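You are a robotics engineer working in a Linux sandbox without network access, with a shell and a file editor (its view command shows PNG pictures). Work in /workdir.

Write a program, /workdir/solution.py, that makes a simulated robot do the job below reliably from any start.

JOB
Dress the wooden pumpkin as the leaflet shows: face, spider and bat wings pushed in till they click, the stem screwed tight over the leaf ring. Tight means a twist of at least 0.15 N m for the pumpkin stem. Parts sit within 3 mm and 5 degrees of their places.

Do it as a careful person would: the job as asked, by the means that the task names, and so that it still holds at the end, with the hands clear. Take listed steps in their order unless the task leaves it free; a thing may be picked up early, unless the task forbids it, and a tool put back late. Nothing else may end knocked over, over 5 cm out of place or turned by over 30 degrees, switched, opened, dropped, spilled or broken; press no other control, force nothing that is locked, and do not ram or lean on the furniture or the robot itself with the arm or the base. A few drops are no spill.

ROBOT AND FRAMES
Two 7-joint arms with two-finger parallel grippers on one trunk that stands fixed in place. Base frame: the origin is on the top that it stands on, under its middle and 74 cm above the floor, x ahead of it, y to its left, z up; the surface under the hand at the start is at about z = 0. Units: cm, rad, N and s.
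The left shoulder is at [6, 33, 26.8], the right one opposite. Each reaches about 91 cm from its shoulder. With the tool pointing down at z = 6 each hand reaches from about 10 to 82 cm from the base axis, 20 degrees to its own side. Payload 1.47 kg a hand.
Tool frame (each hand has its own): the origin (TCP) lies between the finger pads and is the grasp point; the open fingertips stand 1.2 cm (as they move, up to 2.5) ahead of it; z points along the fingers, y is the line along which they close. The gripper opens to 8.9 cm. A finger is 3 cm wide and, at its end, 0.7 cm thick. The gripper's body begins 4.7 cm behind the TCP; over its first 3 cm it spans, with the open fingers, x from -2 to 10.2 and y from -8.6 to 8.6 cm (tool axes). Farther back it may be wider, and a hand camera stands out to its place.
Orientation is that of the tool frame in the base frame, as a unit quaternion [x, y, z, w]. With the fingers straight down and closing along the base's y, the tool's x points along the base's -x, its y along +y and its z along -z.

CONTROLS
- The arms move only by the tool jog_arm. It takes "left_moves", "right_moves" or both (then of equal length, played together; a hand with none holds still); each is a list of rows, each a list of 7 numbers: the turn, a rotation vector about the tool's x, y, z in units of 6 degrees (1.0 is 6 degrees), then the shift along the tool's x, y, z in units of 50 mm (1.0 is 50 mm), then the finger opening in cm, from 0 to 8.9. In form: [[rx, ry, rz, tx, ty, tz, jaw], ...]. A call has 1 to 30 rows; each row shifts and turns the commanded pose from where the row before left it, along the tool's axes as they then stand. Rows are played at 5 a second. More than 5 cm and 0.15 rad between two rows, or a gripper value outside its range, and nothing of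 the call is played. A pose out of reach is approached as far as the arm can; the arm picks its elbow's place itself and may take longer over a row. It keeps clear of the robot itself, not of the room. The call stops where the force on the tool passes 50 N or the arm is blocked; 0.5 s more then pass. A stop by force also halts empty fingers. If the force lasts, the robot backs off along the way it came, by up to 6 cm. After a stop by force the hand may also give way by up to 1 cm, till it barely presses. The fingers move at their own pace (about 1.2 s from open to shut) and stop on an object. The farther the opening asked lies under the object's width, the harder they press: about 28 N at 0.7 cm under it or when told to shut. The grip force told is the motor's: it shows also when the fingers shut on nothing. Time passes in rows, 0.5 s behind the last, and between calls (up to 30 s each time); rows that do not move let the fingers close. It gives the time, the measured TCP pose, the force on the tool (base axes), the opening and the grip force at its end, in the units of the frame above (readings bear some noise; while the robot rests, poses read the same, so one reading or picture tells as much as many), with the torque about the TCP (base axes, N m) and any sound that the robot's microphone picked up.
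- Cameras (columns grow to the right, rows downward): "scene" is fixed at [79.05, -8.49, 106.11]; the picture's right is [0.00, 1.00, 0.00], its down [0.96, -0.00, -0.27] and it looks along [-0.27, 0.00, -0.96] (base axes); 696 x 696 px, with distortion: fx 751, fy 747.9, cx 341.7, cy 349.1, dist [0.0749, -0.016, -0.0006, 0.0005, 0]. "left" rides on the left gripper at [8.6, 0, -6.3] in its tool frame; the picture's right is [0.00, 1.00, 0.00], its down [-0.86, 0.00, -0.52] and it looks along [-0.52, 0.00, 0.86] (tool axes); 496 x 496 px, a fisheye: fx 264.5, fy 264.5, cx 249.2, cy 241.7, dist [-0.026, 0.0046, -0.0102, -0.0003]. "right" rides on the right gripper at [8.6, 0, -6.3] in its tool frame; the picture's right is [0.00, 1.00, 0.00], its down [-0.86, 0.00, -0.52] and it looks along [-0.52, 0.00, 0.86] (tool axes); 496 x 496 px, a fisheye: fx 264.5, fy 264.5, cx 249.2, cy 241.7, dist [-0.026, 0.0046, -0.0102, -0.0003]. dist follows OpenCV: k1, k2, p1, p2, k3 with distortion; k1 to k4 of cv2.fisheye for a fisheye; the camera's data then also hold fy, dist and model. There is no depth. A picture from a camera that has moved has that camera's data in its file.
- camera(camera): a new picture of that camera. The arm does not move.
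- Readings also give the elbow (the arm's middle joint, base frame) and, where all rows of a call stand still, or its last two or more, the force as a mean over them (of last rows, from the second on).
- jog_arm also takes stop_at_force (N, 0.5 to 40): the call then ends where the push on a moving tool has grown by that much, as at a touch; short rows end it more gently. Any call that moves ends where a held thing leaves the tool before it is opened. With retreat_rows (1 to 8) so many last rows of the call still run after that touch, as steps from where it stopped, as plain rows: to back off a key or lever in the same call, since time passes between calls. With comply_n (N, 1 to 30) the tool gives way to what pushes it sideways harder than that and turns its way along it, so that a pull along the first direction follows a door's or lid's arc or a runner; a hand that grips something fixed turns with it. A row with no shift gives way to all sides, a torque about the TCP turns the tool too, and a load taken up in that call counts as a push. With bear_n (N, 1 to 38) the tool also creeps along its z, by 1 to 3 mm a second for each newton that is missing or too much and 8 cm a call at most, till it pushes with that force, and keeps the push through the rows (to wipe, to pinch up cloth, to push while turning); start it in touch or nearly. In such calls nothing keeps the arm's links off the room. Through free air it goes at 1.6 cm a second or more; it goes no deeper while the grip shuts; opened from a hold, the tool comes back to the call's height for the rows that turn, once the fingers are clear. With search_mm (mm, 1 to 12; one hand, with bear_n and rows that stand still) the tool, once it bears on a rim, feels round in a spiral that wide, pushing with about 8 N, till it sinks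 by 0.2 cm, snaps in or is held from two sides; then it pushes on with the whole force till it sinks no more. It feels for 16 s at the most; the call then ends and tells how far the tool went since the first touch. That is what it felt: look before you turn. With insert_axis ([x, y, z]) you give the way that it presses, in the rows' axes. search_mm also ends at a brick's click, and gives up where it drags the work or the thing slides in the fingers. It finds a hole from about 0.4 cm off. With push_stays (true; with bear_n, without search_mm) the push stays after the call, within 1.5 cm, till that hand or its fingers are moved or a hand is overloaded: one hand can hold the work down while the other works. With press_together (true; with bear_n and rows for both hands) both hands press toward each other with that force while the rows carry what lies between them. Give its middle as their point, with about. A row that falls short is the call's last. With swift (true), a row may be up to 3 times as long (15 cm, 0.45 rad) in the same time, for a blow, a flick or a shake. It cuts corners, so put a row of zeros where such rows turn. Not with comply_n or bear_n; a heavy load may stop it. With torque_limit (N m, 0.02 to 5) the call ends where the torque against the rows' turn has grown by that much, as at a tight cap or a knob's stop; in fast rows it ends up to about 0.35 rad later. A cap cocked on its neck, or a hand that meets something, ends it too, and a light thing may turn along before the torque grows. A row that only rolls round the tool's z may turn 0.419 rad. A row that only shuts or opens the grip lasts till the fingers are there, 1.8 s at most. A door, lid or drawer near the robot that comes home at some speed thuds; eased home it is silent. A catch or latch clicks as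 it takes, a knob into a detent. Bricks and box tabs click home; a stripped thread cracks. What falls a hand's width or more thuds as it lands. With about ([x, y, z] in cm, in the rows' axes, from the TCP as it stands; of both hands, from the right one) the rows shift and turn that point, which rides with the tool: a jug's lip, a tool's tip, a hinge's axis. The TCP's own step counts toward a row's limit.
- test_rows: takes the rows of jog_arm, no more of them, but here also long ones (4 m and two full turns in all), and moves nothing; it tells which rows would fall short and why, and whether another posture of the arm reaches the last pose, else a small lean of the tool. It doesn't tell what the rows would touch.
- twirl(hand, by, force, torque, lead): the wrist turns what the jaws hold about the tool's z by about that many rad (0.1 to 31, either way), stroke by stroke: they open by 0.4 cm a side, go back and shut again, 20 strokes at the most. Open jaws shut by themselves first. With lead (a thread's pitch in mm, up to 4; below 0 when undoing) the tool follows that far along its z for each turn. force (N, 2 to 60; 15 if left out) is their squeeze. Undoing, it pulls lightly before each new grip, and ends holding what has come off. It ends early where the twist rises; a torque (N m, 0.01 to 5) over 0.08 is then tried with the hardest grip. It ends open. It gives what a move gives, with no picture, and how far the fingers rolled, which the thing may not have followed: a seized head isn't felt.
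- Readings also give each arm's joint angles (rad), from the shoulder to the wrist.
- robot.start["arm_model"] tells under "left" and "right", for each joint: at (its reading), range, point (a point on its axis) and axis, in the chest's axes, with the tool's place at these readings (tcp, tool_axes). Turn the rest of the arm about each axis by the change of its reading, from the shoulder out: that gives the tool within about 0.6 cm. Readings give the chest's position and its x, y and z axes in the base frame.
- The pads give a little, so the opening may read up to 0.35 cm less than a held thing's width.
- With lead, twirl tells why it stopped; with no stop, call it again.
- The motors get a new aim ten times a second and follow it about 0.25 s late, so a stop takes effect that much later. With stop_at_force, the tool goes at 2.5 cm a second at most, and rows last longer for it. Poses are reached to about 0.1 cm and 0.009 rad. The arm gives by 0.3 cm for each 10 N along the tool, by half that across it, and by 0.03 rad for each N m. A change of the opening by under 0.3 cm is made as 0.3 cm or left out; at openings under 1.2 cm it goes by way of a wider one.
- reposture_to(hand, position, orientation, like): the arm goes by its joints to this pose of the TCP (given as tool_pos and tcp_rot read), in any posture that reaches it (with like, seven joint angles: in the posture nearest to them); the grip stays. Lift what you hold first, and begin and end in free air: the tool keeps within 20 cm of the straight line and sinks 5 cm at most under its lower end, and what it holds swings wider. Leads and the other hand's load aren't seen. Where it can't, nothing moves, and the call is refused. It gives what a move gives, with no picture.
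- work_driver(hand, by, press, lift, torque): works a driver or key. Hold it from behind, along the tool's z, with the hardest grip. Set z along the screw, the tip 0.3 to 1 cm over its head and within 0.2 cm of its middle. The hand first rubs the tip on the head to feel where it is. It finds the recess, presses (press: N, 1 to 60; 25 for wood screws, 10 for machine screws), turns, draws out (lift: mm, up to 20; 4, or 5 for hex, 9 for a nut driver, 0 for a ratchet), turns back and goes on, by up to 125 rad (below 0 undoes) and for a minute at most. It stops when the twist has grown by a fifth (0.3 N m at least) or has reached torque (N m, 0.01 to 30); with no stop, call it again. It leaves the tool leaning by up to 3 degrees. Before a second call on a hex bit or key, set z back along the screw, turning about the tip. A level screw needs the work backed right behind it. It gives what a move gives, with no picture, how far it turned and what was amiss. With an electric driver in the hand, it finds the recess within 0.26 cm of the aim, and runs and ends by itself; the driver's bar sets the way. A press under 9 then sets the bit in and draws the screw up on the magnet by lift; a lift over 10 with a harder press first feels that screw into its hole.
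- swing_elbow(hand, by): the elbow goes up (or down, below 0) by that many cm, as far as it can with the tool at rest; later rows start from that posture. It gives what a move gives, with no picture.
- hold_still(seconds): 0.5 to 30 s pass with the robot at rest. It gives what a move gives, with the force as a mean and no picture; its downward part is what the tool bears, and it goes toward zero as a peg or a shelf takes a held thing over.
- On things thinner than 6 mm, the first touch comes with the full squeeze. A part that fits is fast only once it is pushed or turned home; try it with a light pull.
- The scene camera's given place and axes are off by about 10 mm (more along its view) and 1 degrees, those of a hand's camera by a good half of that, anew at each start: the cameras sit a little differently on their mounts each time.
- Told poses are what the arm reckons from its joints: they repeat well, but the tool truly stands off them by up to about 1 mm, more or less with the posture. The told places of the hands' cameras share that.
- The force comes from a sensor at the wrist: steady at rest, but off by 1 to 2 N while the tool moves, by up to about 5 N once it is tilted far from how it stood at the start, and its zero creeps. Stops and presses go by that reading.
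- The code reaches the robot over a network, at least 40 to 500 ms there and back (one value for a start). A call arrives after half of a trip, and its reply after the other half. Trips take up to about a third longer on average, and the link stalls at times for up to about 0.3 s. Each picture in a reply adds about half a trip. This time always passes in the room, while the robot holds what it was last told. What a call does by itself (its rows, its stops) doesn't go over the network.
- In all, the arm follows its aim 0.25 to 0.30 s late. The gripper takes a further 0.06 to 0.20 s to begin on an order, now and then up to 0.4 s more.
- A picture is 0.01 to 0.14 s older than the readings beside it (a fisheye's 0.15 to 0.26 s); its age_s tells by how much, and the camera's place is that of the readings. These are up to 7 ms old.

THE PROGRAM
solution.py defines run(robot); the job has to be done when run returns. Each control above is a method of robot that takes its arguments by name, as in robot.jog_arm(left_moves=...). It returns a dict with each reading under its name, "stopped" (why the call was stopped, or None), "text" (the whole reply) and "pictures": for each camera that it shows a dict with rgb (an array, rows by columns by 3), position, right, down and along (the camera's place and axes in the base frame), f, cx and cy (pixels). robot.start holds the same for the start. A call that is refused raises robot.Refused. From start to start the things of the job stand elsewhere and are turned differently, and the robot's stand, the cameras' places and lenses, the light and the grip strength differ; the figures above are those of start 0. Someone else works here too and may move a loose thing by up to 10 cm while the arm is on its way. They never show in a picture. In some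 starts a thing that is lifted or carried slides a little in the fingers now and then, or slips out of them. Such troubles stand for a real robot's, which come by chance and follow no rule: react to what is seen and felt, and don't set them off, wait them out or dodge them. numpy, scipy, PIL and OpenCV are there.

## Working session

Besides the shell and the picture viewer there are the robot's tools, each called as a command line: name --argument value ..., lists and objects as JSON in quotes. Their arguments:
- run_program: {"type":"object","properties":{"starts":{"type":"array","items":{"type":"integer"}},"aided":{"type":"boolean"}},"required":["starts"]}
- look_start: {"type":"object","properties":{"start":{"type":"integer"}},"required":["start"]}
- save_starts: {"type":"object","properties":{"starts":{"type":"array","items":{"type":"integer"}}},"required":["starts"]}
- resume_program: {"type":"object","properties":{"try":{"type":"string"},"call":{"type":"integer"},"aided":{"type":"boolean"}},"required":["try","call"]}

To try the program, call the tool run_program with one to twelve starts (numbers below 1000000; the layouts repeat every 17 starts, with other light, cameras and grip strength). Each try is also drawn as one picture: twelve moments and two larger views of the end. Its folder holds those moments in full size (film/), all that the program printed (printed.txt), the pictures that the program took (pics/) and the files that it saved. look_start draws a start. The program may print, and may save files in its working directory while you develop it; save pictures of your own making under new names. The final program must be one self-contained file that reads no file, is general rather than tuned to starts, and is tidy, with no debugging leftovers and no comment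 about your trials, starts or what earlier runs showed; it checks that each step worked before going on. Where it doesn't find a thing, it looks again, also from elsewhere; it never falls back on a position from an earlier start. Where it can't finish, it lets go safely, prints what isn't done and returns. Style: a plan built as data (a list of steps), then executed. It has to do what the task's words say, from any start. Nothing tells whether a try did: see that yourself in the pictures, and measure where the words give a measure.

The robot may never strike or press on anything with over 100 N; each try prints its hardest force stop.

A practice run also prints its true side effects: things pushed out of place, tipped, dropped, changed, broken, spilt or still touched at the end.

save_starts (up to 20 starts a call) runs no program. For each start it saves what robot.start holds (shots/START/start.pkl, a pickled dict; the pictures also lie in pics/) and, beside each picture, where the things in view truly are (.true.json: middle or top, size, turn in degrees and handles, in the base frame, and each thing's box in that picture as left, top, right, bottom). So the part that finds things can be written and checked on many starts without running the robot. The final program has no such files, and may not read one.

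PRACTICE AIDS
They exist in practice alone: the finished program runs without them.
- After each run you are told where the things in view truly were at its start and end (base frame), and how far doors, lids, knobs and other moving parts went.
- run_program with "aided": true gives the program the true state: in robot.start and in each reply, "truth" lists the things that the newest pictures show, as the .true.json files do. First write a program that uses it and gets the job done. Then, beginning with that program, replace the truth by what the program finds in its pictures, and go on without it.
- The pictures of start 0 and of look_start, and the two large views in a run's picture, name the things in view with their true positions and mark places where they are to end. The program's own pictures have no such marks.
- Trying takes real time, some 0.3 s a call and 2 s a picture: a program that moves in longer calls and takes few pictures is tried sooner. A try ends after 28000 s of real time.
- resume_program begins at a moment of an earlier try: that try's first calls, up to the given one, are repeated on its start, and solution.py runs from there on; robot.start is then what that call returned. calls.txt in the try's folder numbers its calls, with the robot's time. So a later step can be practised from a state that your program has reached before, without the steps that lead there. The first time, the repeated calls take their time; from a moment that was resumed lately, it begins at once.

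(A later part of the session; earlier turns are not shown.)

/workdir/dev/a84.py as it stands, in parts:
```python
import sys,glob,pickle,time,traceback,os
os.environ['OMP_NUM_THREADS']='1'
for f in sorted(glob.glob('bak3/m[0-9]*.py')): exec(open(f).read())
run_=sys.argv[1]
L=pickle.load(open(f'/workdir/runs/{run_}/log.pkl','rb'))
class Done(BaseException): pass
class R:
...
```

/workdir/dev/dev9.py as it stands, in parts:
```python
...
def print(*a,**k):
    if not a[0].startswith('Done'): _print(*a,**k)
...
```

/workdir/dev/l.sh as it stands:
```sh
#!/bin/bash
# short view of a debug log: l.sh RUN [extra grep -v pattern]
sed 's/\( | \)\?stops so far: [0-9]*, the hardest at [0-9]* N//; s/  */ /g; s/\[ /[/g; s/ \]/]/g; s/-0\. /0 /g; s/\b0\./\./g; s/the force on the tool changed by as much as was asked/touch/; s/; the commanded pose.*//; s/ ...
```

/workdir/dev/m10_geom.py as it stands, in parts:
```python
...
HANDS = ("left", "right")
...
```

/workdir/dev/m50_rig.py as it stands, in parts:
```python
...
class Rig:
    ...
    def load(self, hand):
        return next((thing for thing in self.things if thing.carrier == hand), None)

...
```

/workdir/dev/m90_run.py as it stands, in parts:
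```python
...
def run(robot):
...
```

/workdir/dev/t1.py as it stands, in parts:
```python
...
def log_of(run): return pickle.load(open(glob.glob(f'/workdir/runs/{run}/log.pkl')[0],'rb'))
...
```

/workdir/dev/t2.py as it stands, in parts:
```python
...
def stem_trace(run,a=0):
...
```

run_program --starts '[51,52,53,54,55,56,57,58,59,60,61,62]' --aided true

```text
start 51: the program ran to its end; ended at 1448 s after 862 calls; force stops 0; side effects: none; picture: runs/026_start51/film.png
truly, at the start (base frame, cm): wooden pumpkin middle [52.5, -3.6, 7.1], turned 76.0 degrees; pumpkin leaf ring middle [53.0, 18.5, 2.7], turned 90.0 degrees; pumpkin nose middle [57.7, -32.1, 2.1], turned 92.0 degrees; pumpkin mouth middle [29.8, 20.8, 1.2], turned 87.0 degrees; pumpkin eye middle [36.6, -24.4, 1.1], turned 163.0 degrees; pumpkin eye middle [65.3, 12.0, 1.5], turned 118.0 degrees; pumpkin stem middle [44.5, 18.5, 4.0], turned 90.0 degrees; toy spider middle [54.3, -45.3, 1.3], turned 65.0 degrees; bat wing middle [44.3, -32.6, 4.9], turned 92.0 degrees; bat wing middle [43.1, 28.5, 4.9], turned 90.0 degrees; pumpkin leaflet middle [23.3, -4.8, 13.3], turned 90.0 degrees; left pumpkin parts board middle [51.6, -27.8, 1.1], turned 92.0 degrees; right pumpkin parts board middle [52.0, 23.0, 1.1], turned 90.0 degrees
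truly, at the end (base frame, cm): wooden pumpkin middle [52.2, -3.8, 7.1], turned 95.0 degrees; pumpkin leaf ring middle [52.3, -3.8, 12.7], turned -145.0 degrees; pumpkin nose middle [57.7, -3.3, 7.5], turned 95.0 degrees; pumpkin mouth middle [59.2, -3.1, 5.0], turned 95.0 degrees; pumpkin eye middle [56.7, -6.3, 9.4], turned 26.0 degrees; pumpkin eye middle [56.2, -0.5, 9.4], turned 101.0 degrees; pumpkin stem middle [52.3, -3.8, 14.9], turned -98.0 degrees; toy spider middle [47.9, 0.2, 10.7], turned -129.0 degrees; bat wing middle [53.6, -13.8, 9.6], turned 5.0 degrees; bat wing middle [51.8, 6.4, 9.6], turned -175.0 degrees; orange t-shirt middle [33.3, 49.2, 3.3], its own corners (two of the hem, then the upper outer ends) [[38.8, 52.3, 0.6], [37.7, 45.7, 0.6], [35.2, 40.8, 0.8], [30.5, 51.6, 0.5]], the middle of its top edge [33.3, 43.0, 3.1], 21% lying open; left pumpkin parts board middle [51.6, -27.8, 1.1], turned 92.0 degrees; small laundry bin middle [34.5, 48.5, 3.8], turned 90.0 degrees; right pumpkin parts board middle [52.0, 23.0, 1.1], turned 90.0 degrees; pumpkin leaflet middle [23.3, -4.8, 13.3], turned 90.0 degrees
Setback: the pumpkin is not where it was.
real 3879 s, in calls 3508 s, pictures 196

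start 52: the program ran to its end; ended at 1349 s after 791 calls; force stops 0; side effects: none; picture: runs/026_start52/film.png
truly, at the start (base frame, cm): wooden pumpkin middle [48.6, -0.7, 7.1], turned 98.0 degrees; pumpkin leaf ring middle [53.0, 23.5, 2.7], turned 90.0 degrees; pumpkin nose middle [67.2, -23.6, 0.9], turned -122.0 degrees; pumpkin mouth middle [65.8, 38.9, 1.2], turned -176.0 degrees; pumpkin eye middle [60.6, -33.5, 1.1], turned 22.0 degrees; pumpkin eye middle [47.2, 16.3, 1.1], turned -134.0 degrees; pumpkin stem middle [44.5, 23.5, 4.0], turned 90.0 degrees; toy spider middle [42.7, -34.0, 1.3], turned 52.0 degrees; bat wing middle [44.6, -26.5, 4.9], turned 90.0 degrees; bat wing middle [43.1, 33.5, 4.9], turned 90.0 degrees; pumpkin leaflet middle [24.4, -3.5, 13.3], turned 90.0 degrees; right pumpkin parts board middle [52.0, 28.0, 1.1], turned 90.0 degrees; left pumpkin parts board middle [52.0, -22.0, 1.1], turned 90.0 degrees
truly, at the end (base frame, cm): wooden pumpkin middle [48.8, -0.4, 7.1], turned 102.0 degrees; pumpkin leaf ring middle [48.9, -0.3, 12.7], turned 162.0 degrees; pumpkin nose middle [54.2, 0.8, 7.5], turned 102.0 degrees; pumpkin mouth middle [55.7, 1.1, 5.0], turned 102.0 degrees; pumpkin eye middle [53.6, -2.3, 9.4], turned 34.0 degrees; pumpkin eye middle [52.4, 3.3, 9.4], turned 82.0 degrees; pumpkin stem middle [48.9, -0.4, 14.9], turned 119.0 degrees; toy spider middle [44.1, 3.1, 10.7], turned -126.0 degrees; bat wing middle [51.4, -10.2, 9.6], turned 12.0 degrees; bat wing middle [47.1, 9.6, 9.6], turned -168.0 degrees; right pumpkin parts board middle [52.0, 28.0, 1.1], turned 90.0 degrees; left pumpkin parts board middle [52.0, -22.0, 1.1], turned 90.0 degrees; orange t-shirt middle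 [33.3, 54.2, 3.3], its own corners (two of the hem, then the upper outer ends) [[38.8, 57.3, 0.6], [37.7, 50.7, 0.6], [35.2, 45.8, 0.8], [30.5, 56.6, 0.5]], the middle of its top edge [33.3, 48.0, 3.1], 21% lying open; small laundry bin middle [34.5, 53.5, 3.8], turned 90.0 degrees; pumpkin leaflet middle [24.4, -3.5, 13.3], turned 90.0 degrees
Setback: the pumpkin has not turned as it should.
Setback: the pumpkin is not where it was.
real 3600 s, in calls 3216 s, pictures 200

start 53: the program ran to its end; ended at 1308 s after 694 calls; force stops 0; side effects: none; picture: runs/026_start53/film.png
truly, at the start (base frame, cm): wooden pumpkin middle [57.4, 7.3, 7.1], turned 110.0 degrees; pumpkin leaf ring middle [53.0, 28.5, 2.7], turned 90.0 degrees; pumpkin nose middle [58.0, -21.5, 2.1], turned 90.0 degrees; pumpkin mouth middle [60.5, 28.5, 2.1], turned 90.0 degrees; pumpkin eye middle [60.0, -12.5, 2.1], turned 90.0 degrees; pumpkin eye middle [32.0, 30.4, 1.5], turned 26.0 degrees; pumpkin stem middle [44.5, 28.5, 4.0], turned 90.0 degrees; toy spider middle [67.7, -10.4, 1.3], turned 103.0 degrees; bat wing middle [44.6, -21.5, 4.9], turned 90.0 degrees; bat wing middle [43.1, 38.5, 4.9], turned 90.0 degrees; pumpkin leaflet middle [23.3, 0.7, 13.3], turned 83.0 degrees; left pumpkin parts board middle [52.0, -17.0, 1.1], turned 90.0 degrees; right pumpkin parts board middle [52.0, 33.0, 1.1], turned 90.0 degrees
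truly, at the end (base frame, cm): wooden pumpkin middle [57.4, 8.2, 7.1], turned -93.0 degrees; pumpkin leaf ring middle [57.3, 8.2, 12.7], turned -33.0 degrees; pumpkin nose middle [52.0, 8.5, 7.5], turned -93.0 degrees; pumpkin mouth middle [50.4, 8.6, 5.0], turned -93.0 degrees; pumpkin eye middle [53.0, 5.5, 9.4], turned -100.0 degrees; pumpkin eye middle [53.3, 11.3, 9.4], turned 168.0 degrees; pumpkin stem middle [57.4, 8.2, 14.9], turned -53.0 degrees; toy spider middle [61.1, 3.6, 10.7], turned 42.0 degrees; bat wing middle [56.4, -1.9, 9.6], turned -3.0 degrees; bat wing middle [57.6, 18.3, 9.6], turned 177.0 degrees; right pumpkin parts board middle [52.0, 33.0, 1.1], turned 90.0 degrees; left pumpkin parts board middle [52.0, -17.0, 1.1], turned 90.0 degrees; orange t-shirt middle [33.3, 59.2, 3.3], its own corners (two of the hem, then the upper outer ends) [[38.8, 62.3, 0.6], [37.7, 55.7, 0.6], [35.2, 50.8, 0.8], [30.5, 61.6, 0.5]], the middle of its top edge [33.3, 53.0, 3.1], 21% lying open; small laundry bin middle [34.5, 58.5, 3.8], turned 90.0 degrees
Setback: the right arm finds no free way.
real 3967 s, in calls 3598 s, pictures 164

start 54: the program ran to its end; ended at 1172 s after 690 calls; force stops 0; side effects: none; picture: runs/026_start54/film.png
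truly, at the start (base frame, cm): wooden pumpkin middle [53.9, 1.4, 7.1], turned -172.0 degrees; pumpkin leaf ring middle [53.0, 18.5, 2.7], turned 90.0 degrees; pumpkin nose middle [66.5, -32.0, 0.9], turned -13.0 degrees; pumpkin mouth middle [60.5, 18.5, 2.1], turned 90.0 degrees; pumpkin eye middle [57.2, -15.6, 1.5], turned 116.0 degrees; pumpkin eye middle [49.1, 39.3, 1.5], turned 135.0 degrees; pumpkin stem middle [44.5, 18.5, 4.0], turned 90.0 degrees; toy spider middle [59.0, -27.1, 2.4], turned 102.0 degrees; bat wing middle [43.9, -36.3, 4.9], turned 91.0 degrees; bat wing middle [43.1, 28.5, 4.9], turned 90.0 degrees; pumpkin leaflet middle [22.6, 3.9, 13.3], turned 85.0 degrees; left pumpkin parts board middle [51.2, -31.7, 1.1], turned 91.0 degrees
truly, at the end (base frame, cm): wooden pumpkin middle [54.2, 1.3, 7.1], turned 85.0 degrees; pumpkin leaf ring middle [54.3, 1.3, 12.7], turned -156.0 degrees; pumpkin nose middle [59.6, 0.8, 7.5], turned 85.0 degrees; pumpkin mouth middle [61.2, 0.6, 5.0], turned 85.0 degrees; pumpkin eye middle [58.7, 3.8, 9.4], turned -102.0 degrees; pumpkin eye middle [58.1, -2.0, 9.4], turned -73.0 degrees; pumpkin stem middle [54.2, 1.3, 14.9], turned -53.0 degrees; toy spider middle [50.7, 6.0, 10.7], turned -141.0 degrees; bat wing middle [53.7, -8.8, 9.6], turned -6.0 degrees; bat wing middle [55.6, 11.3, 9.6], turned 175.0 degrees; left pumpkin parts board middle [51.2, -31.7, 1.1], turned 91.0 degrees; orange t-shirt middle [33.3, 49.2, 3.3], its own corners (two of the hem, then the upper outer ends) [[38.8, 52.3, 0.6], [37.7, 45.7, 0.6], [35.2, 40.8, 0.8], [30.5, 51.6, 0.5]], the middle of its top edge [33.3, 43.0, 3.1], 21% lying open; small laundry bin middle [34.5, 48.5, 3.8], turned 90.0 degrees; right pumpkin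 parts board middle [52.0, 23.0, 1.1], turned 90.0 degrees; pumpkin leaflet middle [22.6, 3.9, 13.3], turned 85.0 degrees
real 3763 s, in calls 3398 s, pictures 174

start 55: the program ran to its end; ended at 1233 s after 709 calls; force stops 0; side effects: none; picture: runs/026_start55/film.png
truly, at the start (base frame, cm): wooden pumpkin middle [46.8, 10.3, 7.1], turned -93.0 degrees; pumpkin leaf ring middle [53.7, 29.7, 2.7], turned 93.0 degrees; pumpkin nose middle [66.5, -28.6, 0.9], turned -17.0 degrees; pumpkin mouth middle [61.2, 30.1, 2.1], turned 93.0 degrees; pumpkin eye middle [64.0, -6.1, 1.5], turned -115.0 degrees; pumpkin eye middle [33.8, 28.0, 1.5], turned -172.0 degrees; pumpkin stem middle [45.3, 29.2, 4.0], turned 93.0 degrees; toy spider middle [53.2, -4.4, 1.3], turned -50.0 degrees; bat wing middle [44.2, -24.4, 4.9], turned 91.0 degrees; bat wing middle [43.3, 39.1, 4.9], turned 93.0 degrees; left pumpkin parts board middle [51.5, -19.8, 1.1], turned 91.0 degrees; pumpkin leaflet middle [23.3, 1.7, 13.3], turned 83.0 degrees; right pumpkin parts board middle [52.5, 34.1, 1.1], turned 93.0 degrees
truly, at the end (base frame, cm): wooden pumpkin middle [46.3, 10.8, 7.1], turned 85.0 degrees; pumpkin leaf ring middle [46.3, 10.9, 12.7], turned -96.0 degrees; pumpkin nose middle [51.8, 10.3, 7.5], turned 84.0 degrees; pumpkin mouth middle [53.3, 10.1, 5.0], turned 85.0 degrees; pumpkin eye middle [50.3, 7.5, 9.4], turned 42.0 degrees; pumpkin eye middle [50.8, 13.3, 9.4], turned -86.0 degrees; pumpkin stem middle [46.4, 10.8, 14.9], turned -128.0 degrees; toy spider middle [42.8, 15.5, 10.7], turned -143.0 degrees; bat wing middle [45.8, 0.7, 9.6], turned -6.0 degrees; bat wing middle [47.7, 20.8, 9.6], turned 175.0 degrees; right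 pumpkin parts board middle [52.5, 34.1, 1.1], turned 93.0 degrees; left pumpkin parts board middle [51.5, -19.8, 1.1], turned 91.0 degrees; orange t-shirt middle [33.3, 59.2, 3.3], its own corners (two of the hem, then the upper outer ends) [[38.8, 62.3, 0.6], [37.7, 55.7, 0.6], [35.2, 50.8, 0.8], [30.5, 61.6, 0.5]], the middle of its top edge [33.3, 53.0, 3.1], 21% lying open; small laundry bin middle [34.5, 58.5, 3.8], turned 90.0 degrees
Setback: the eye has moved.
Setback: the eye is not where it was.
real 3499 s, in calls 3097 s, pictures 188

start 56: the program ran to its end; ended at 1402 s after 699 calls; force stops 0; side effects: none; picture: runs/026_start56/film.png
truly, at the start (base frame, cm): wooden pumpkin middle [55.5, 6.4, 7.1], turned 43.0 degrees; pumpkin leaf ring middle [50.9, 26.0, 2.7], turned 88.0 degrees; pumpkin nose middle [37.9, -6.8, 0.9], turned 145.0 degrees; pumpkin mouth middle [58.4, 25.8, 2.1], turned 88.0 degrees; pumpkin eye middle [62.2, -29.5, 1.4], turned -7.0 degrees; pumpkin eye middle [57.7, 35.9, 2.1], turned 88.0 degrees; pumpkin stem middle [42.4, 26.3, 4.0], turned 88.0 degrees; toy spider middle [51.0, -12.5, 2.4], turned 90.0 degrees; bat wing middle [44.6, -21.5, 4.9], turned 90.0 degrees; bat wing middle [41.3, 36.3, 4.9], turned 88.0 degrees; pumpkin leaflet middle [20.9, -0.2, 13.3], turned 80.0 degrees; left pumpkin parts board middle [52.0, -17.0, 1.1], turned 90.0 degrees; right pumpkin parts board middle [50.1, 30.6, 1.1], turned 88.0 degrees
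truly, at the end (base frame, cm): wooden pumpkin middle [55.2, 6.8, 7.1], turned 89.0 degrees; pumpkin leaf ring middle [55.3, 6.9, 12.7], turned -151.0 degrees; pumpkin nose middle [60.7, 6.7, 7.5], turned 89.0 degrees; pumpkin mouth middle [62.2, 6.7, 5.0], turned 89.0 degrees; pumpkin eye middle [59.4, 3.9, 9.4], turned 95.0 degrees; pumpkin eye middle [59.5, 9.7, 9.4], turned -23.0 degrees; pumpkin stem middle [55.3, 6.8, 14.9], turned 163.0 degrees; toy spider middle [51.4, 11.3, 10.7], turned -135.0 degrees; bat wing middle [55.5, -3.3, 9.6], turned -1.0 degrees; bat wing middle [55.8, 17.0, 9.6], turned 179.0 degrees; right pumpkin parts board middle [50.1, 30.6, 1.1], turned 88.0 degrees; left pumpkin parts board middle [52.0, -17.0, 1.1], turned 90.0 degrees; orange t-shirt middle [33.3, 59.2, 3.3], its own corners (two of the hem, then the upper outer ends) [[38.8, 62.3, 0.6], [37.7, 55.7, 0.6], [35.2, 50.8, 0.8], [30.5, 61.6, 0.5]], the middle of its top edge [33.3, 53.0, 3.1], 21% lying open; small laundry bin middle [34.5, 58.5, 3.8], turned 90.0 degrees
real 4353 s, in calls 3993 s, pictures 169

start 57: the program ran to its end; ended at 1186 s after 709 calls; force stops 0; side effects: none; picture: runs/026_start57/film.png
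truly, at the start (base frame, cm): wooden pumpkin middle [56.5, -3.5, 7.1], turned 164.0 degrees; pumpkin leaf ring middle [53.4, 16.9, 2.7], turned 101.0 degrees; pumpkin nose middle [58.0, -31.5, 2.1], turned 90.0 degrees; pumpkin mouth middle [58.7, 37.9, 1.5], turned -180.0 degrees; pumpkin eye middle [60.0, -22.5, 2.1], turned 90.0 degrees; pumpkin eye middle [52.0, 34.5, 1.4], turned 8.0 degrees; pumpkin stem middle [45.1, 15.3, 4.0], turned 101.0 degrees; toy spider middle [44.0, -8.5, 1.3], turned -176.0 degrees; bat wing middle [44.6, -31.5, 4.9], turned 90.0 degrees; bat wing middle [41.9, 24.9, 4.9], turned 101.0 degrees; pumpkin leaflet middle [23.1, -8.4, 13.3], turned 88.0 degrees; left pumpkin parts board middle [52.0, -27.0, 1.1], turned 90.0 degrees
truly, at the end (base frame, cm): wooden pumpkin middle [56.2, -3.3, 7.1], turned 72.0 degrees; pumpkin leaf ring middle [56.4, -3.4, 12.7], turned -109.0 degrees; pumpkin nose middle [61.5, -5.0, 7.5], turned 72.0 degrees; pumpkin mouth middle [62.9, -5.5, 5.0], turned 72.0 degrees; pumpkin eye middle [59.4, -7.4, 9.4], turned 54.0 degrees; pumpkin eye middle [61.2, -1.9, 9.4], turned -100.0 degrees; pumpkin stem middle [56.3, -3.4, 14.9], turned -47.0 degrees; toy spider middle [53.9, 2.0, 10.7], turned -154.0 degrees; bat wing middle [53.6, -13.1, 9.6], turned -18.0 degrees; bat wing middle [59.8, 6.1, 9.6], turned 162.0 degrees; orange t-shirt middle [33.3, 49.2, 3.3], its own corners (two of the hem, then the upper outer ends) [[38.8, 52.3, 0.6], [37.7, 45.7, 0.6], [35.2, 40.8, 0.8], [30.5, 51.6, 0.5]], the middle of its top edge [33.3, 43.0, 3.1], 21% lying open; small laundry bin middle [34.5, 48.5, 3.8], turned 90.0 degrees; left pumpkin parts board middle [52.0, -27.0, 1.1], turned 90.0 degrees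; right pumpkin parts board middle [51.6, 21.1, 1.1], turned 100.0 degrees; pumpkin leaflet middle [23.1, -8.4, 13.3], turned 88.0 degrees
real 3550 s, in calls 3197 s, pictures 176

start 58: the program ran to its end; ended at 1297 s after 797 calls; force stops 0; side effects: none; picture: runs/026_start58/film.png
truly, at the start (base frame, cm): wooden pumpkin middle [49.2, -4.2, 7.1], turned -80.0 degrees; pumpkin leaf ring middle [55.3, 16.4, 2.7], turned 104.0 degrees; pumpkin nose middle [57.7, -32.5, 2.1], turned 85.0 degrees; pumpkin mouth middle [62.5, 18.2, 2.1], turned 104.0 degrees; pumpkin eye middle [68.9, -11.1, 1.1], turned 8.0 degrees; pumpkin eye middle [68.9, 34.0, 1.5], turned 136.0 degrees; pumpkin stem middle [47.0, 14.3, 4.0], turned 104.0 degrees; toy spider middle [37.1, -28.3, 1.3], turned 99.0 degrees; bat wing middle [44.3, -31.4, 4.9], turned 85.0 degrees; bat wing middle [43.2, 23.7, 4.9], turned 104.0 degrees; left pumpkin parts board middle [52.1, -27.5, 1.1], turned 85.0 degrees; pumpkin leaflet middle [24.1, -3.2, 13.3], turned 91.0 degrees; right pumpkin parts board middle [53.2, 20.5, 1.1], turned 104.0 degrees
truly, at the end (base frame, cm): wooden pumpkin middle [48.8, -4.3, 7.1], turned 85.0 degrees; pumpkin leaf ring middle [49.0, -4.3, 12.7], turned -155.0 degrees; pumpkin nose middle [54.3, -4.8, 7.5], turned 84.0 degrees; pumpkin mouth middle [55.8, -4.9, 5.0], turned 84.0 degrees; pumpkin eye middle [52.8, -7.5, 9.4], turned 101.0 degrees; pumpkin eye middle [53.4, -1.8, 9.4], turned 23.0 degrees; pumpkin stem middle [48.9, -4.3, 14.9], turned 144.0 degrees; toy spider middle [45.4, 0.5, 10.7], turned -140.0 degrees; bat wing middle [48.3, -14.4, 9.6], turned -5.0 degrees; bat wing middle [50.3, 5.8, 9.6], turned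 175.0 degrees; orange t-shirt middle [33.3, 49.2, 3.3], its own corners (two of the hem, then the upper outer ends) [[38.8, 52.3, 0.6], [37.7, 45.7, 0.6], [35.2, 40.8, 0.8], [30.5, 51.6, 0.5]], the middle of its top edge [33.3, 43.0, 3.1], 21% lying open; left pumpkin parts board middle [52.1, -27.5, 1.1], turned 85.0 degrees; small laundry bin middle [34.5, 48.5, 3.8], turned 90.0 degrees; right pumpkin parts board middle [53.2, 20.5, 1.1], turned 104.0 degrees; pumpkin leaflet middle [24.1, -3.2, 13.3], turned 91.0 degrees
Setback: the pumpkin has slipped out.
Setback: the pumpkin has slipped out.
Setback: the pumpkin has not turned as it should.
real 3355 s, in calls 2994 s, pictures 198

start 59: the program did not end by itself; ended at 1016 s after 619 calls; force stops 0; side effects: pumpkin spider is still touched; picture: runs/026_start59/film.png
truly, at the start (base frame, cm): wooden pumpkin middle [45.7, 0.1, 7.1], turned 0.0 degrees; pumpkin leaf ring middle [53.0, 18.5, 2.7], turned 90.0 degrees; pumpkin nose middle [56.2, -13.7, 0.9], turned -148.0 degrees; pumpkin mouth middle [48.3, 36.3, 1.0], turned -2.0 degrees; pumpkin eye middle [68.5, -20.6, 1.4], turned -92.0 degrees; pumpkin eye middle [64.3, 34.0, 1.5], turned 4.0 degrees; pumpkin stem middle [44.5, 18.5, 4.0], turned 90.0 degrees; toy spider middle [37.2, -32.3, 1.3], turned -109.0 degrees; bat wing middle [44.6, -31.5, 4.9], turned 90.0 degrees; bat wing middle [43.1, 28.5, 4.9], turned 90.0 degrees; left pumpkin parts board middle [52.0, -27.0, 1.1], turned 90.0 degrees; pumpkin leaflet middle [21.8, 0.5, 13.3], turned 93.0 degrees; right pumpkin parts board middle [52.0, 23.0, 1.1], turned 90.0 degrees
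truly, at the end (base frame, cm): wooden pumpkin middle [52.7, -2.9, 7.1], turned 11.0 degrees; pumpkin leaf ring middle [52.7, -3.0, 12.7], turned -49.0 degrees; pumpkin nose middle [53.7, -8.3, 7.5], turned 11.0 degrees; pumpkin mouth middle [54.0, -9.8, 5.0], turned 11.0 degrees; pumpkin eye middle [56.3, -6.5, 9.4], turned -131.0 degrees; pumpkin eye middle [50.6, -7.6, 9.4], turned -86.0 degrees; pumpkin stem middle [52.7, -2.9, 14.9], turned 158.0 degrees; toy spider middle [54.3, -23.9, 9.0], turned 142.0 degrees; bat wing middle [44.6, -31.5, 4.9], turned 90.0 degrees; bat wing middle [43.1, 28.5, 4.9], turned 90.0 degrees; left pumpkin parts board middle [52.0, -27.0, 1.1], turned 90.0 degrees; orange t-shirt middle [33.3, 49.2, 3.3], its own corners (two of the hem, then the upper outer ends) [[38.8, 52.3, 0.6], [37.7, 45.7, 0.6], [35.2, 40.8, 0.8], [30.5, 51.6, 0.5]], the middle of its top edge [33.3, 43.0, 3.1], 21% lying open; small laundry bin middle [34.5, 48.5, 3.8], turned 90.0 degrees; right pumpkin parts board middle [52.0, 23.0, 1.1], turned 90.0 degrees; pumpkin leaflet middle [21.8, 0.5, 13.3], turned 93.0 degrees
Setback: the pumpkin is not where it was.

start 60: the program ran to its end; ended at 1484 s after 801 calls; force stops 0; side effects: none; picture: runs/026_start60/film.png
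truly, at the start (base frame, cm): wooden pumpkin middle [57.0, -2.6, 7.1], turned 6.0 degrees; pumpkin leaf ring middle [53.3, 20.0, 2.7], turned 91.0 degrees; pumpkin nose middle [61.6, -38.9, 0.9], turned 22.0 degrees; pumpkin mouth middle [60.8, 20.2, 2.1], turned 91.0 degrees; pumpkin eye middle [47.7, -42.4, 1.5], turned 162.0 degrees; pumpkin eye middle [48.1, 9.0, 1.5], turned -133.0 degrees; pumpkin stem middle [44.8, 19.8, 4.0], turned 91.0 degrees; toy spider middle [37.4, -23.1, 1.3], turned -140.0 degrees; bat wing middle [44.9, -30.3, 4.9], turned 89.0 degrees; bat wing middle [43.2, 29.8, 4.9], turned 91.0 degrees; pumpkin leaflet middle [21.6, 3.2, 13.3], turned 77.0 degrees; right pumpkin parts board middle [52.2, 24.5, 1.1], turned 91.0 degrees; left pumpkin parts board middle [52.4, -25.9, 1.1], turned 89.0 degrees
truly, at the end (base frame, cm): wooden pumpkin middle [56.7, -2.4, 7.1], turned 88.0 degrees; pumpkin leaf ring middle [56.8, -2.4, 12.7], turned -92.0 degrees; pumpkin nose middle [62.2, -2.6, 7.5], turned 88.0 degrees; pumpkin mouth middle [63.7, -2.7, 5.0], turned 88.0 degrees; pumpkin eye middle [60.8, -5.5, 9.4], turned 140.0 degrees; pumpkin eye middle [61.1, 0.3, 9.4], turned 74.0 degrees; pumpkin stem middle [56.8, -2.4, 14.9], turned -135.0 degrees; toy spider middle [52.9, 2.1, 10.7], turned -139.0 degrees; bat wing middle [56.7, -12.5, 9.6], turned -2.0 degrees; bat wing middle [57.6, 7.7, 9.6], turned 178.0 degrees; orange t-shirt middle [33.3, 49.2, 3.3], its own corners (two of the hem, then the upper outer ends) [[38.8, 52.3, 0.6], [37.7, 45.7, 0.6], [35.2, 40.8, 0.8], [30.5, 51.6, 0.5]], the middle of its top edge [33.3, 43.0, 3.1], 21% lying open; small laundry bin middle [34.5, 48.5, 3.8], turned 90.0 degrees; left pumpkin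 parts board middle [52.4, -25.9, 1.1], turned 89.0 degrees; right pumpkin parts board middle [52.2, 24.5, 1.1], turned 91.0 degrees
Setback: the eye is not where it was.
Setback: the eye does not go in.
real 3991 s, in calls 3582 s, pictures 211

start 61: the program ran to its end; ended at 1265 s after 780 calls; force stops 0; side effects: none; picture: runs/026_start61/film.png
truly, at the start (base frame, cm): wooden pumpkin middle [55.2, 7.7, 7.1], turned -112.0 degrees; pumpkin leaf ring middle [53.0, 28.5, 2.7], turned 90.0 degrees; pumpkin nose middle [67.2, -20.0, 0.9], turned -118.0 degrees; pumpkin mouth middle [66.9, 41.5, 1.2], turned -78.0 degrees; pumpkin eye middle [57.6, -5.3, 1.5], turned 32.0 degrees; pumpkin eye middle [47.9, 49.0, 1.5], turned 93.0 degrees; pumpkin stem middle [44.5, 28.5, 4.0], turned 90.0 degrees; toy spider middle [49.4, -5.6, 1.3], turned -2.0 degrees; bat wing middle [44.3, -26.4, 4.9], turned 91.0 degrees; bat wing middle [43.1, 38.5, 4.9], turned 90.0 degrees; pumpkin leaflet middle [22.8, 2.5, 13.3], turned 79.0 degrees; right pumpkin parts board middle [52.0, 33.0, 1.1], turned 90.0 degrees; left pumpkin parts board middle [51.6, -21.8, 1.1], turned 91.0 degrees
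truly, at the end (base frame, cm): wooden pumpkin middle [55.9, 7.4, 7.1], turned -90.0 degrees; pumpkin leaf ring middle [55.8, 7.4, 12.7], turned 150.0 degrees; pumpkin nose middle [50.4, 7.4, 7.5], turned -90.0 degrees; pumpkin mouth middle [48.9, 7.4, 5.0], turned -90.0 degrees; pumpkin eye middle [51.7, 4.5, 9.4], turned -112.0 degrees; pumpkin eye middle [51.6, 10.3, 9.4], turned -127.0 degrees; pumpkin stem middle [55.8, 7.4, 14.9], turned 99.0 degrees; toy spider middle [59.8, 3.1, 10.7], turned 43.0 degrees; bat wing middle [55.5, -2.7, 9.6], turned 0.0 degrees; bat wing middle [55.4, 17.6, 9.6], turned -179.0 degrees; right pumpkin parts board middle [52.0, 33.0, 1.1], turned 90.0 degrees; left pumpkin parts board middle [51.6, -21.8, 1.1], turned 91.0 degrees; orange t-shirt middle [33.3, 59.2, 3.3], its own corners (two of the hem, then the upper outer ends) [[38.8, 62.3, 0.6], [37.7, 55.7, 0.6], [35.2, 50.8, 0.8], [30.5, 61.6, 0.5]], the middle of its top edge [33.3, 53.0, 3.1], 21% lying open; small laundry bin middle [34.5, 58.5, 3.8], turned 90.0 degrees
Setback: no good grip on the spider was had.
real 3577 s, in calls 3161 s, pictures 213

start 62: the program ran to its end; ended at 1417 s after 765 calls; force stops 0; side effects: none; picture: runs/026_start62/film.png
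truly, at the start (base frame, cm): wooden pumpkin middle [48.1, 3.0, 7.1], turned 30.0 degrees; pumpkin leaf ring middle [47.2, 25.1, 2.7], turned 87.0 degrees; pumpkin nose middle [53.6, -10.4, 0.9], turned 99.0 degrees; pumpkin mouth middle [54.7, 24.8, 2.1], turned 87.0 degrees; pumpkin eye middle [34.8, -6.5, 1.5], turned 167.0 degrees; pumpkin eye middle [61.5, 35.7, 1.1], turned 98.0 degrees; pumpkin stem middle [38.7, 25.5, 4.0], turned 87.0 degrees; toy spider middle [32.0, -28.6, 1.3], turned 26.0 degrees; bat wing middle [39.6, -26.5, 4.9], turned 90.0 degrees; bat wing middle [37.8, 35.5, 4.9], turned 88.0 degrees; left pumpkin parts board middle [47.0, -22.0, 1.1], turned 90.0 degrees; pumpkin leaflet middle [19.4, -2.7, 13.3], turned 88.0 degrees; right pumpkin parts board middle [46.4, 29.6, 1.1], turned 88.0 degrees
truly, at the end (base frame, cm): wooden pumpkin middle [48.4, 2.8, 7.1], turned -107.0 degrees; pumpkin leaf ring middle [48.4, 2.9, 12.7], turned 133.0 degrees; pumpkin nose middle [43.2, 4.4, 7.5], turned -107.0 degrees; pumpkin mouth middle [41.7, 4.8, 5.0], turned -107.0 degrees; pumpkin eye middle [45.2, 6.8, 9.4], turned -126.0 degrees; pumpkin eye middle [43.5, 1.3, 9.4], turned 70.0 degrees; pumpkin stem middle [48.4, 2.8, 14.9], turned 9.0 degrees; toy spider middle [50.9, -2.5, 10.7], turned 27.0 degrees; bat wing middle [45.1, -6.8, 9.6], turned -17.0 degrees; bat wing middle [50.9, 12.7, 9.6], turned 164.0 degrees; right pumpkin parts board middle [46.4, 29.6, 1.1], turned 88.0 degrees; left pumpkin parts board middle [47.0, -22.0, 1.1], turned 90.0 degrees; orange t-shirt middle [28.3, 54.2, 3.3], its own corners (two of the hem, then the upper outer ends) [[33.8, 57.3, 0.6], [32.7, 50.7, 0.6], [30.2, 45.8, 0.8], [25.5, 56.6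, 0.5]], the middle of its top edge [28.3, 48.0, 3.1], 21% lying open; small laundry bin middle [29.5, 53.5, 3.8], turned 90.0 degrees
real 4111 s, in calls 3724 s, pictures 193
```

```bash
cd /workdir; ls -la runs/026_start59; tail -5 runs/026_start59/printed.txt; tail -4 runs/026_start59/calls.txt | cut -c1-200; W=170 dev/l.sh 026_start59 | tail -12; cat /sys/fs/cgroup/memory.events /sys/fs/cgroup/memory.peak /sys/fs/cgroup/memory.max 2>/dev/null; free -m; dmesg 2>/dev/null | tail -5
```

```text
total 1300
drwxr-xr-x  4 agent agent    4096 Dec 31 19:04 .
drwxr-xr-x 80 agent agent    4096 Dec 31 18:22 ..
-rw-r--r--  1 agent agent   12875 Jan  1  1970 calls.txt
-rw-r--r--  1 agent agent   17892 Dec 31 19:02 dbg.txt
drwxr-xr-x  2 agent agent    4096 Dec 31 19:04 film
-rw-r--r--  1 agent agent 1077984 Jan  1  1970 film.png
drwxr-xr-x  2 agent agent   12288 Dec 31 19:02 pics
-rw-r--r--  1 agent agent      42 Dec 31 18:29 printed.txt
-rw-r--r--  1 agent agent  121256 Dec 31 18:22 solution.py
-rw-r--r--  1 agent agent   55306 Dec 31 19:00 states.pkl
Setback: the pumpkin is not where it was.
616 1011.7 s jog_arm
617 1013.1 s jog_arm
618 1015.3 s jog_arm
619 1015.8 s camera
[583] pick right 13.56 13.51 fit False pass False 3.50 4.90 [-.97 .26 .] lean 14 ERR [-.02 -.1 .] tilt 90/90 yaw 136/-109
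[586] follow .61 152.55 [-.01 .05 -.05 2.13 -.01 .01]
[588] follow .61 169.11 [. .08 .02 .5 .28 -.02]
[590] grasp right 3.50 3.49
[592] load spider .66 255.87 True [.05 .04 .] ERR [-.05 -.05 -.02] tilt 89/90 yaw 129/174
[610] identify spider spider 1.93/.63 89 spider .76/.53 104 spider .14/.41 123 spider .00/.25 104 spider .00/.27 89
[610] ways spider 0 99.0 6 4.9 40 10.2
[610] pick right 4.98 4.85 fit False pass True .98 2.38 [-1. . .] lean 2 ERR [-.09 -.02 .01] tilt 90/90 yaw 136/144
[613] follow .82 183.35 [. .02 .04 1.02 -.26 .]
[615] follow .74 210.64 [. .02 . .9 -.32 .02]
[617] grasp right .98 1.00
[619] load spider .79 53.53 True [-.08 .01 .] ERR [-.04 -.05 .02] tilt 89/90 yaw 134/142
               total        used        free      shared  buff/cache   available
Mem:            3984         366        3356          13         497        3618
Swap:              0           0           0
```

```bash
cd /workdir/dev; cat > a87.py <<'E'
import sys,glob,pickle,time,traceback,os,tracemalloc,resource
os.environ['OMP_NUM_THREADS']='1'
for f in sorted(glob.glob(sys.argv[2]+'/m[0-9]*.py')): exec(compile(open(f).read(),f,'exec'))
run_=sys.argv[1]
print('base rss',resource.getrusage(0).ru_maxrss>>10)
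L=pickle.load(open(f'/workdir/runs/{run_}/log.pkl','rb'))
print('log rss',resource.getrusage(0).ru_maxrss>>10)
src=open('a84.py').read(); exec(src[src.index('class Done'):src.index('OUT=[]')])
tracemalloc.start(); PK=collections.defaultdict(lambda:(0,0))
_call=R.__getattr__
def ga(s,name):
    cur,pk=tracemalloc.get_traced_memory(); tracemalloc.reset_peak()
    key=' '.join([f.name for f in traceback.extract_stack()][3:7]); PK[key]=max(PK[key],(pk>>20,cur>>20))
    return _call(s,name)
R.__getattr__=ga
t=time.time()
try: run(R())
except Done: pass
print(run_,R.i,time.time()-t,'rss',resource.getrusage(0).ru_maxrss>>10)
for k,v in sorted(PK.items(),key=lambda kv:kv[1])[::-1][:12]: print(v,k)
E
python a87.py 026_start61 bak4 | grep -v Done
```

```text
base rss 122
log rss 288
Setback: no good grip on the spider was had.
026_start61 780 252.13329935073853 rss 571
(169, 38) push_in fetch hand_over set_jaw
(151, 35) start_thread bring_over_stud fetch pick_up
(146, 50) tighten steady glide jog
(146, 44) tighten glide jog call
(142, 44) push_in fetch pick_up set_jaw
(142, 2) push_in fetch pick_up locate
(140, 40) push_in fetch put_down go
(134, 59) push_in line_up glide jog
(121, 42) push_in hold_pumpkin glide jog
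(115, 26) lay_on bring_over_stud fetch pick_up
(96, 14) push_in stand_by go travel
(76, 48) start_thread bring_over_stud line_up glide
```

```bash
cd /workdir; for s in 51 52 53 55 58 59 60 61; do echo == $s; W=140 dev/l.sh 026_start$s | grep "SETBACK\|REFUSED\|rethought\|thud\|crack"; done; grep -c leant runs/026_start*/printed.txt | grep -v ":0"; cd dev; python - <<'E'
from t2 import *
for s in (51,52,53,54,55,56,57,58,60,61,62): stem_trace(f'026_start{s}')
E
```

```text
== 51
[695] SETBACK the pumpkin is not where it was attempt push_in line_up check_pumpkin lose
== 52
[496] rethought -144.00 .57
[523] rethought 144.00 .47
[584] SETBACK the pumpkin has not turned as it should attempt push_in line_up
[653] SETBACK the pumpkin is not where it was attempt push_in line_up check_pumpkin lose
== 53
[144] SETBACK the right arm finds no free way attempt push_in fetch pick_up go travel
== 55
[177] SETBACK the eye has moved attempt push_in fetch pick_up follow
[271] SETBACK the eye is not where it was attempt push_in fetch pick_up locate lose
== 58
[46] SETBACK the pumpkin has slipped out attempt push_in hold_pumpkin turn_pumpkin lose
[161] SETBACK the pumpkin has slipped out attempt push_in hold_pumpkin turn_pumpkin lose
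[645] SETBACK the pumpkin has not turned as it should attempt push_in line_up
== 59
[80] SETBACK the pumpkin is not where it was attempt push_in hold_pumpkin check_pumpkin lose
== 60
[274] SETBACK the eye is not where it was attempt push_in fetch pick_up locate lose
[376] SETBACK the eye does not go in attempt push_in make_sure_in draw_out
== 61
[495] rethought 144.00 .62
[567] rethought -108.00 .58
[598] SETBACK no good grip on the spider was had attempt push_in fetch
026_start51 544: rel 302 (p 11, z 15.6) | 586: rel 171 (p 11, z 14.9) | 643: rel 170 (p 10, z 14.9) | 659: rel 171 (p 9, z 14.9) | 694: rel 219 (p 25, z 14.9) | 736: rel 210 (p 94, z 14.9) | 752: rel 209 (p 95, z 14.9) | 783: rel 214 (p 95, z 14.9) | 856: rel 167 (p 95, z 14.9)
026_start52 465: rel 149 (p 28, z 15.6) | 477: rel 22 (p 27, z 14.9) | 534: rel 22 (p 25, z 14.9) | 537: rel 21 (p 25, z 14.9) | 583: rel 41 (p 53, z 14.9) | 652: rel 92 (p 54, z 15.0) | 691: rel 112 (p 102, z 15.0) | 750: rel 111 (p 103, z 15.0) | 757: rel 111 (p 102, z 15.0) | 786: rel 17 (p 102, z 14.9)
026_start53 429: rel 180 (p 6, z 15.6) | 441: rel 40 (p 5, z 14.9) | 495: rel 40 (p 76, z 14.9) | 550: rel 39 (p 75, z 14.9) | 576: rel 40 (p 74, z 14.9) | 609: rel 40 (p -93, z 14.9)
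026_start54 458: rel 1 (p 10, z 15.6) | 471: rel 226 (p 9, z 14.9) | 502: rel 226 (p -120, z 14.9) | 505: rel 225 (p -120, z 14.9) | 553: rel 224 (p 88, z 14.9) | 574: rel 225 (p 87, z 14.9) | 631: rel 225 (p 84, z 14.9) | 675: rel 224 (p 85, z 14.9) | 685: rel 222 (p 85, z 14.9)
026_start55 494: rel 285 (p 21, z 15.6) | 508: rel 151 (p 21, z 14.9) | 558: rel 150 (p -119, z 14.9) | 573: rel 151 (p -120, z 14.9) | 605: rel 150 (p 87, z 14.9) | 651: rel 149 (p 85, z 14.9) | 687: rel 150 (p 84, z 14.9) | 694: rel 149 (p 85, z 14.9) | 704: rel 147 (p 85, z 14.9)
026_start56 470: rel 197 (p 4, z 15.6) | 482: rel 77 (p 4, z 14.9) | 514: rel 77 (p -133, z 14.9) | 529: rel 76 (p -133, z 14.9) | 563: rel 76 (p 89, z 14.9) | 640: rel 75 (p 89, z 14.9) | 665: rel 76 (p 89, z 14.9) | 693: rel 74 (p 89, z 14.9)
026_start57 480: rel 16 (p 4, z 15.6) | 492: rel 245 (p 4, z 14.9) | 548: rel 245 (p 76, z 14.9) | 595: rel 245 (p 74, z 14.9) | 650: rel 245 (p 72, z 14.9) | 704: rel 241 (p 72, z 14.9)
026_start58 504: rel 198 (p 2, z 15.6) | 517: rel 64 (p 2, z 14.9) | 596: rel 63 (p 31, z 14.9) | 599: rel 64 (p 31, z 14.9) | 611: rel 63 (p 31, z 14.9) | 621: rel 64 (p 31, z 14.9) | 644: rel 90 (p 47, z 14.9) | 667: rel 98 (p 84, z 14.9) | 670: rel 97 (p 84, z 14.9) | 691: rel 98 (p 84, z 14.9) | 720: rel 107 (p 84, z 14.9) | 756: rel 106 (p 85, z 14.9) | 792: rel 59 (p 85, z 14.9)
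026_start60 558: rel 286 (p 5, z 15.6) | 571: rel 140 (p 5, z 14.9) | 642: rel 140 (p -134, z 14.9) | 690: rel 139 (p 89, z 14.9) | 745: rel 139 (p 88, z 14.9) | 795: rel 137 (p 88, z 14.9)
026_start61 445: rel 318 (p -6, z 15.6) | 457: rel 192 (p -6, z 14.9) | 618: rel 192 (p 32, z 14.9) | 669: rel 191 (p -89, z 14.9) | 763: rel 191 (p -90, z 14.9) | 774: rel 189 (p -90, z 14.9)
026_start62 516: rel 242 (p -4, z 15.6) | 528: rel 118 (p -5, z 14.9) | 588: rel 118 (p -118, z 14.9) | 605: rel 117 (p -118, z 14.9) | 648: rel 117 (p 74, z 14.9) | 672: rel 118 (p 74, z 14.9) | 682: rel 118 (p 73, z 14.9) | 708: rel 117 (p -106, z 14.9) | 759: rel 116 (p -107, z 14.9)
```

```bash
cd /workdir/dev; python - <<'E'
from t2 import *
def turns(run):
    n=0; L=[l for l in log_of(run) if l[0]!='refused']
    for n,(name,k,r,t) in enumerate(L):
        for h in HANDS:
            m=np.array(k.get(h+'_moves',[[0]*7]))
            if name=='jog_arm' and abs(m[:,2].sum())>1 and not m[:,3:6].any() and m[-1,6]==0 and 'bear_n' not in k and np.abs(m[:,:2]).sum()<1e-6:
                b=L[n-1][2]
                if h+'_contact_force' in b: print(run[-2:],n,h[0],'ccw %4d'%(-m[:,2].sum()*6),'w',b[h+'_grip_width'],r[h+'_grip_width'],'F',b[h+'_contact_force'],'Mz',b[h+'_moment'][2],'-> F',r[h+'_contact_force'],'Mz',r[h+'_moment'][2])
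for s in (51,52,53,54,57,58,61): turns(f'026_start{s}')
E
```

```text
51 45 l ccw  -76 w 0.92 0.92 F [0.2, -0.1, -8.0] Mz 0.0 -> F [0.1, 0.3, -8.6] Mz 0.0
51 248 r ccw -192 w 0.95 0.92 F [0.0, -0.2, -8.4] Mz -0.01 -> F [-0.1, 0.1, -8.3] Mz -0.01
51 457 r ccw -147 w 0.92 0.92 F [0.1, -0.6, -8.6] Mz 0.0 -> F [-0.4, -0.2, -8.8] Mz 0.0
51 692 r ccw   65 w 2.59 2.59 F [0.8, -0.1, 0.5] Mz 0.01 -> F [-1.4, -3.2, 3.6] Mz -0.04
51 732 r ccw -196 w 2.39 2.39 F [-0.4, -0.3, -9.3] Mz -0.02 -> F [-0.1, -0.4, -9.3] Mz -0.01
51 733 r ccw  -98 w 2.39 2.39 F [-0.1, -0.4, -9.3] Mz -0.01 -> F [0.0, -0.2, -9.3] Mz -0.01
52 67 r ccw   66 w 0.92 0.92 F [0.1, 0.2, -8.9] Mz 0.0 -> F [0.4, 0.4, -8.3] Mz -0.01
52 333 l ccw -144 w 0.97 0.97 F [-0.2, 0.1, -9.5] Mz 0.0 -> F [0.0, 0.2, -9.0] Mz 0.0
52 581 r ccw   49 w 2.65 2.6 F [1.1, 0.6, -0.5] Mz 0.05 -> F [-0.6, 2.0, 2.4] Mz -0.04
52 650 l ccw   51 w 2.83 2.83 F [-1.2, -0.7, 0.1] Mz 0.0 -> F [-0.7, -2.2, 0.0] Mz -0.01
52 688 l ccw   50 w 2.39 2.39 F [0.0, 0.2, -9.7] Mz 0.0 -> F [0.0, 0.7, -9.5] Mz 0.0
53 45 l ccw -109 w 0.92 0.92 F [0.1, -0.1, -8.3] Mz 0.01 -> F [0.1, -0.6, -8.2] Mz 0.0
53 103 r ccw  168 w 0.92 0.92 F [0.1, 0.3, -8.5] Mz -0.02 -> F [-0.2, 0.7, -8.5] Mz -0.03
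53 171 l ccw  200 w 0.92 0.92 F [-0.1, 0.0, -9.1] Mz -0.01 -> F [-0.3, -0.1, -8.7] Mz -0.01
53 259 r ccw  175 w 0.92 0.92 F [0.0, 0.4, -8.8] Mz -0.02 -> F [-0.3, 0.7, -8.8] Mz -0.02
53 342 r ccw -183 w 0.97 0.92 F [-0.4, 0.4, -8.9] Mz -0.03 -> F [-0.4, 0.8, -9.0] Mz -0.02
53 492 r ccw -205 w 2.65 2.6 F [0.0, 1.1, -0.3] Mz 0.08 -> F [0.6, 0.2, 2.5] Mz 0.1
53 493 r ccw  -82 w 2.6 2.6 F [0.6, 0.2, 2.5] Mz 0.1 -> F [-0.5, 0.4, 3.3] Mz 0.1
53 607 r ccw -165 w 2.65 2.6 F [-0.5, 1.0, -0.2] Mz 0.04 -> F [-0.5, 1.4, 4.3] Mz 0.14
54 321 l ccw  182 w 0.91 0.91 F [-0.4, -0.5, -8.0] Mz 0.01 -> F [-0.3, -0.2, -8.6] Mz 0.01
54 500 l ccw -126 w 2.6 2.6 F [1.9, 1.1, 0.7] Mz 0.04 -> F [1.2, 0.6, 2.4] Mz 0.04
54 551 r ccw -149 w 2.65 2.6 F [-0.9, 1.0, 0.6] Mz 0.14 -> F [-1.3, 0.3, 4.8] Mz 0.09
57 45 l ccw  180 w 0.94 0.94 F [0.8, 0.3, -8.4] Mz 0.01 -> F [0.6, 0.1, -8.1] Mz -0.01
57 240 r ccw -178 w 0.94 0.94 F [0.1, -0.6, -8.7] Mz -0.01 -> F [0.0, -0.5, -8.5] Mz 0.0
57 322 l ccw -169 w 0.94 0.94 F [0.4, 0.0, -8.8] Mz 0.0 -> F [0.9, -0.1, -8.4] Mz 0.0
57 545 r ccw -203 w 2.61 2.61 F [-0.5, 0.5, 0.7] Mz 0.04 -> F [-0.4, -0.4, 3.1] Mz 0.1
57 546 r ccw  -81 w 2.61 2.61 F [-0.4, -0.4, 3.1] Mz 0.1 -> F [-0.7, -0.1, 2.7] Mz 0.04
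58 45 l ccw   94 w 0.92 0.0 F [-0.1, 0.2, -8.3] Mz 0.0 -> F [0.2, 3.3, 8.1] Mz -0.04
58 160 r ccw  160 w 0.96 0.0 F [-0.1, 0.6, -9.0] Mz -0.02 -> F [0.0, 0.6, -0.2] Mz -0.02
58 198 r ccw  144 w 0.92 0.92 F [0.1, 0.7, -9.2] Mz -0.01 -> F [0.1, 0.9, -8.9] Mz -0.02
58 282 l ccw -159 w 0.92 0.92 F [-0.4, -0.3, -8.6] Mz 0.02 -> F [-0.3, -0.5, -8.0] Mz 0.02
58 594 r ccw   30 w 2.6 2.6 F [0.7, 0.3, -1.0] Mz 0.0 -> F [-0.4, 1.6, -0.2] Mz 0.04
58 642 r ccw   44 w 2.6 2.6 F [3.1, 1.4, 0.7] Mz 0.0 -> F [-0.1, 0.5, 1.7] Mz -0.04
58 664 r ccw   27 w 2.44 2.44 F [0.5, 0.9, -10.2] Mz -0.02 -> F [0.7, 0.9, -9.8] Mz -0.01
61 71 r ccw  -68 w 0.92 0.92 F [0.1, 0.0, -8.5] Mz 0.0 -> F [0.1, 0.0, -8.4] Mz -0.01
61 173 l ccw  159 w 0.92 0.92 F [-0.2, 0.0, -8.6] Mz -0.02 -> F [-0.1, -0.1, -9.0] Mz -0.02
61 249 r ccw -159 w 0.92 0.92 F [-0.3, 0.2, -8.4] Mz -0.01 -> F [-0.7, 0.2, -8.6] Mz 0.0
61 322 l ccw  184 w 0.92 0.92 F [-0.2, -0.3, -8.7] Mz -0.03 -> F [-0.5, -0.4, -8.8] Mz -0.04
61 615 r ccw -200 w 2.6 2.6 F [1.8, -1.0, 0.2] Mz 0.03 -> F [-1.0, -0.9, 3.3] Mz 0.05
61 616 r ccw -120 w 2.6 2.6 F [-1.0, -0.9, 3.3] Mz 0.05 -> F [-0.5, -0.1, 2.8] Mz 0.02
61 667 l ccw -122 w 2.6 2.6 F [-0.7, 0.6, -0.5] Mz 0.02 -> F [-0.6, 1.9, 4.1] Mz 0.11
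```

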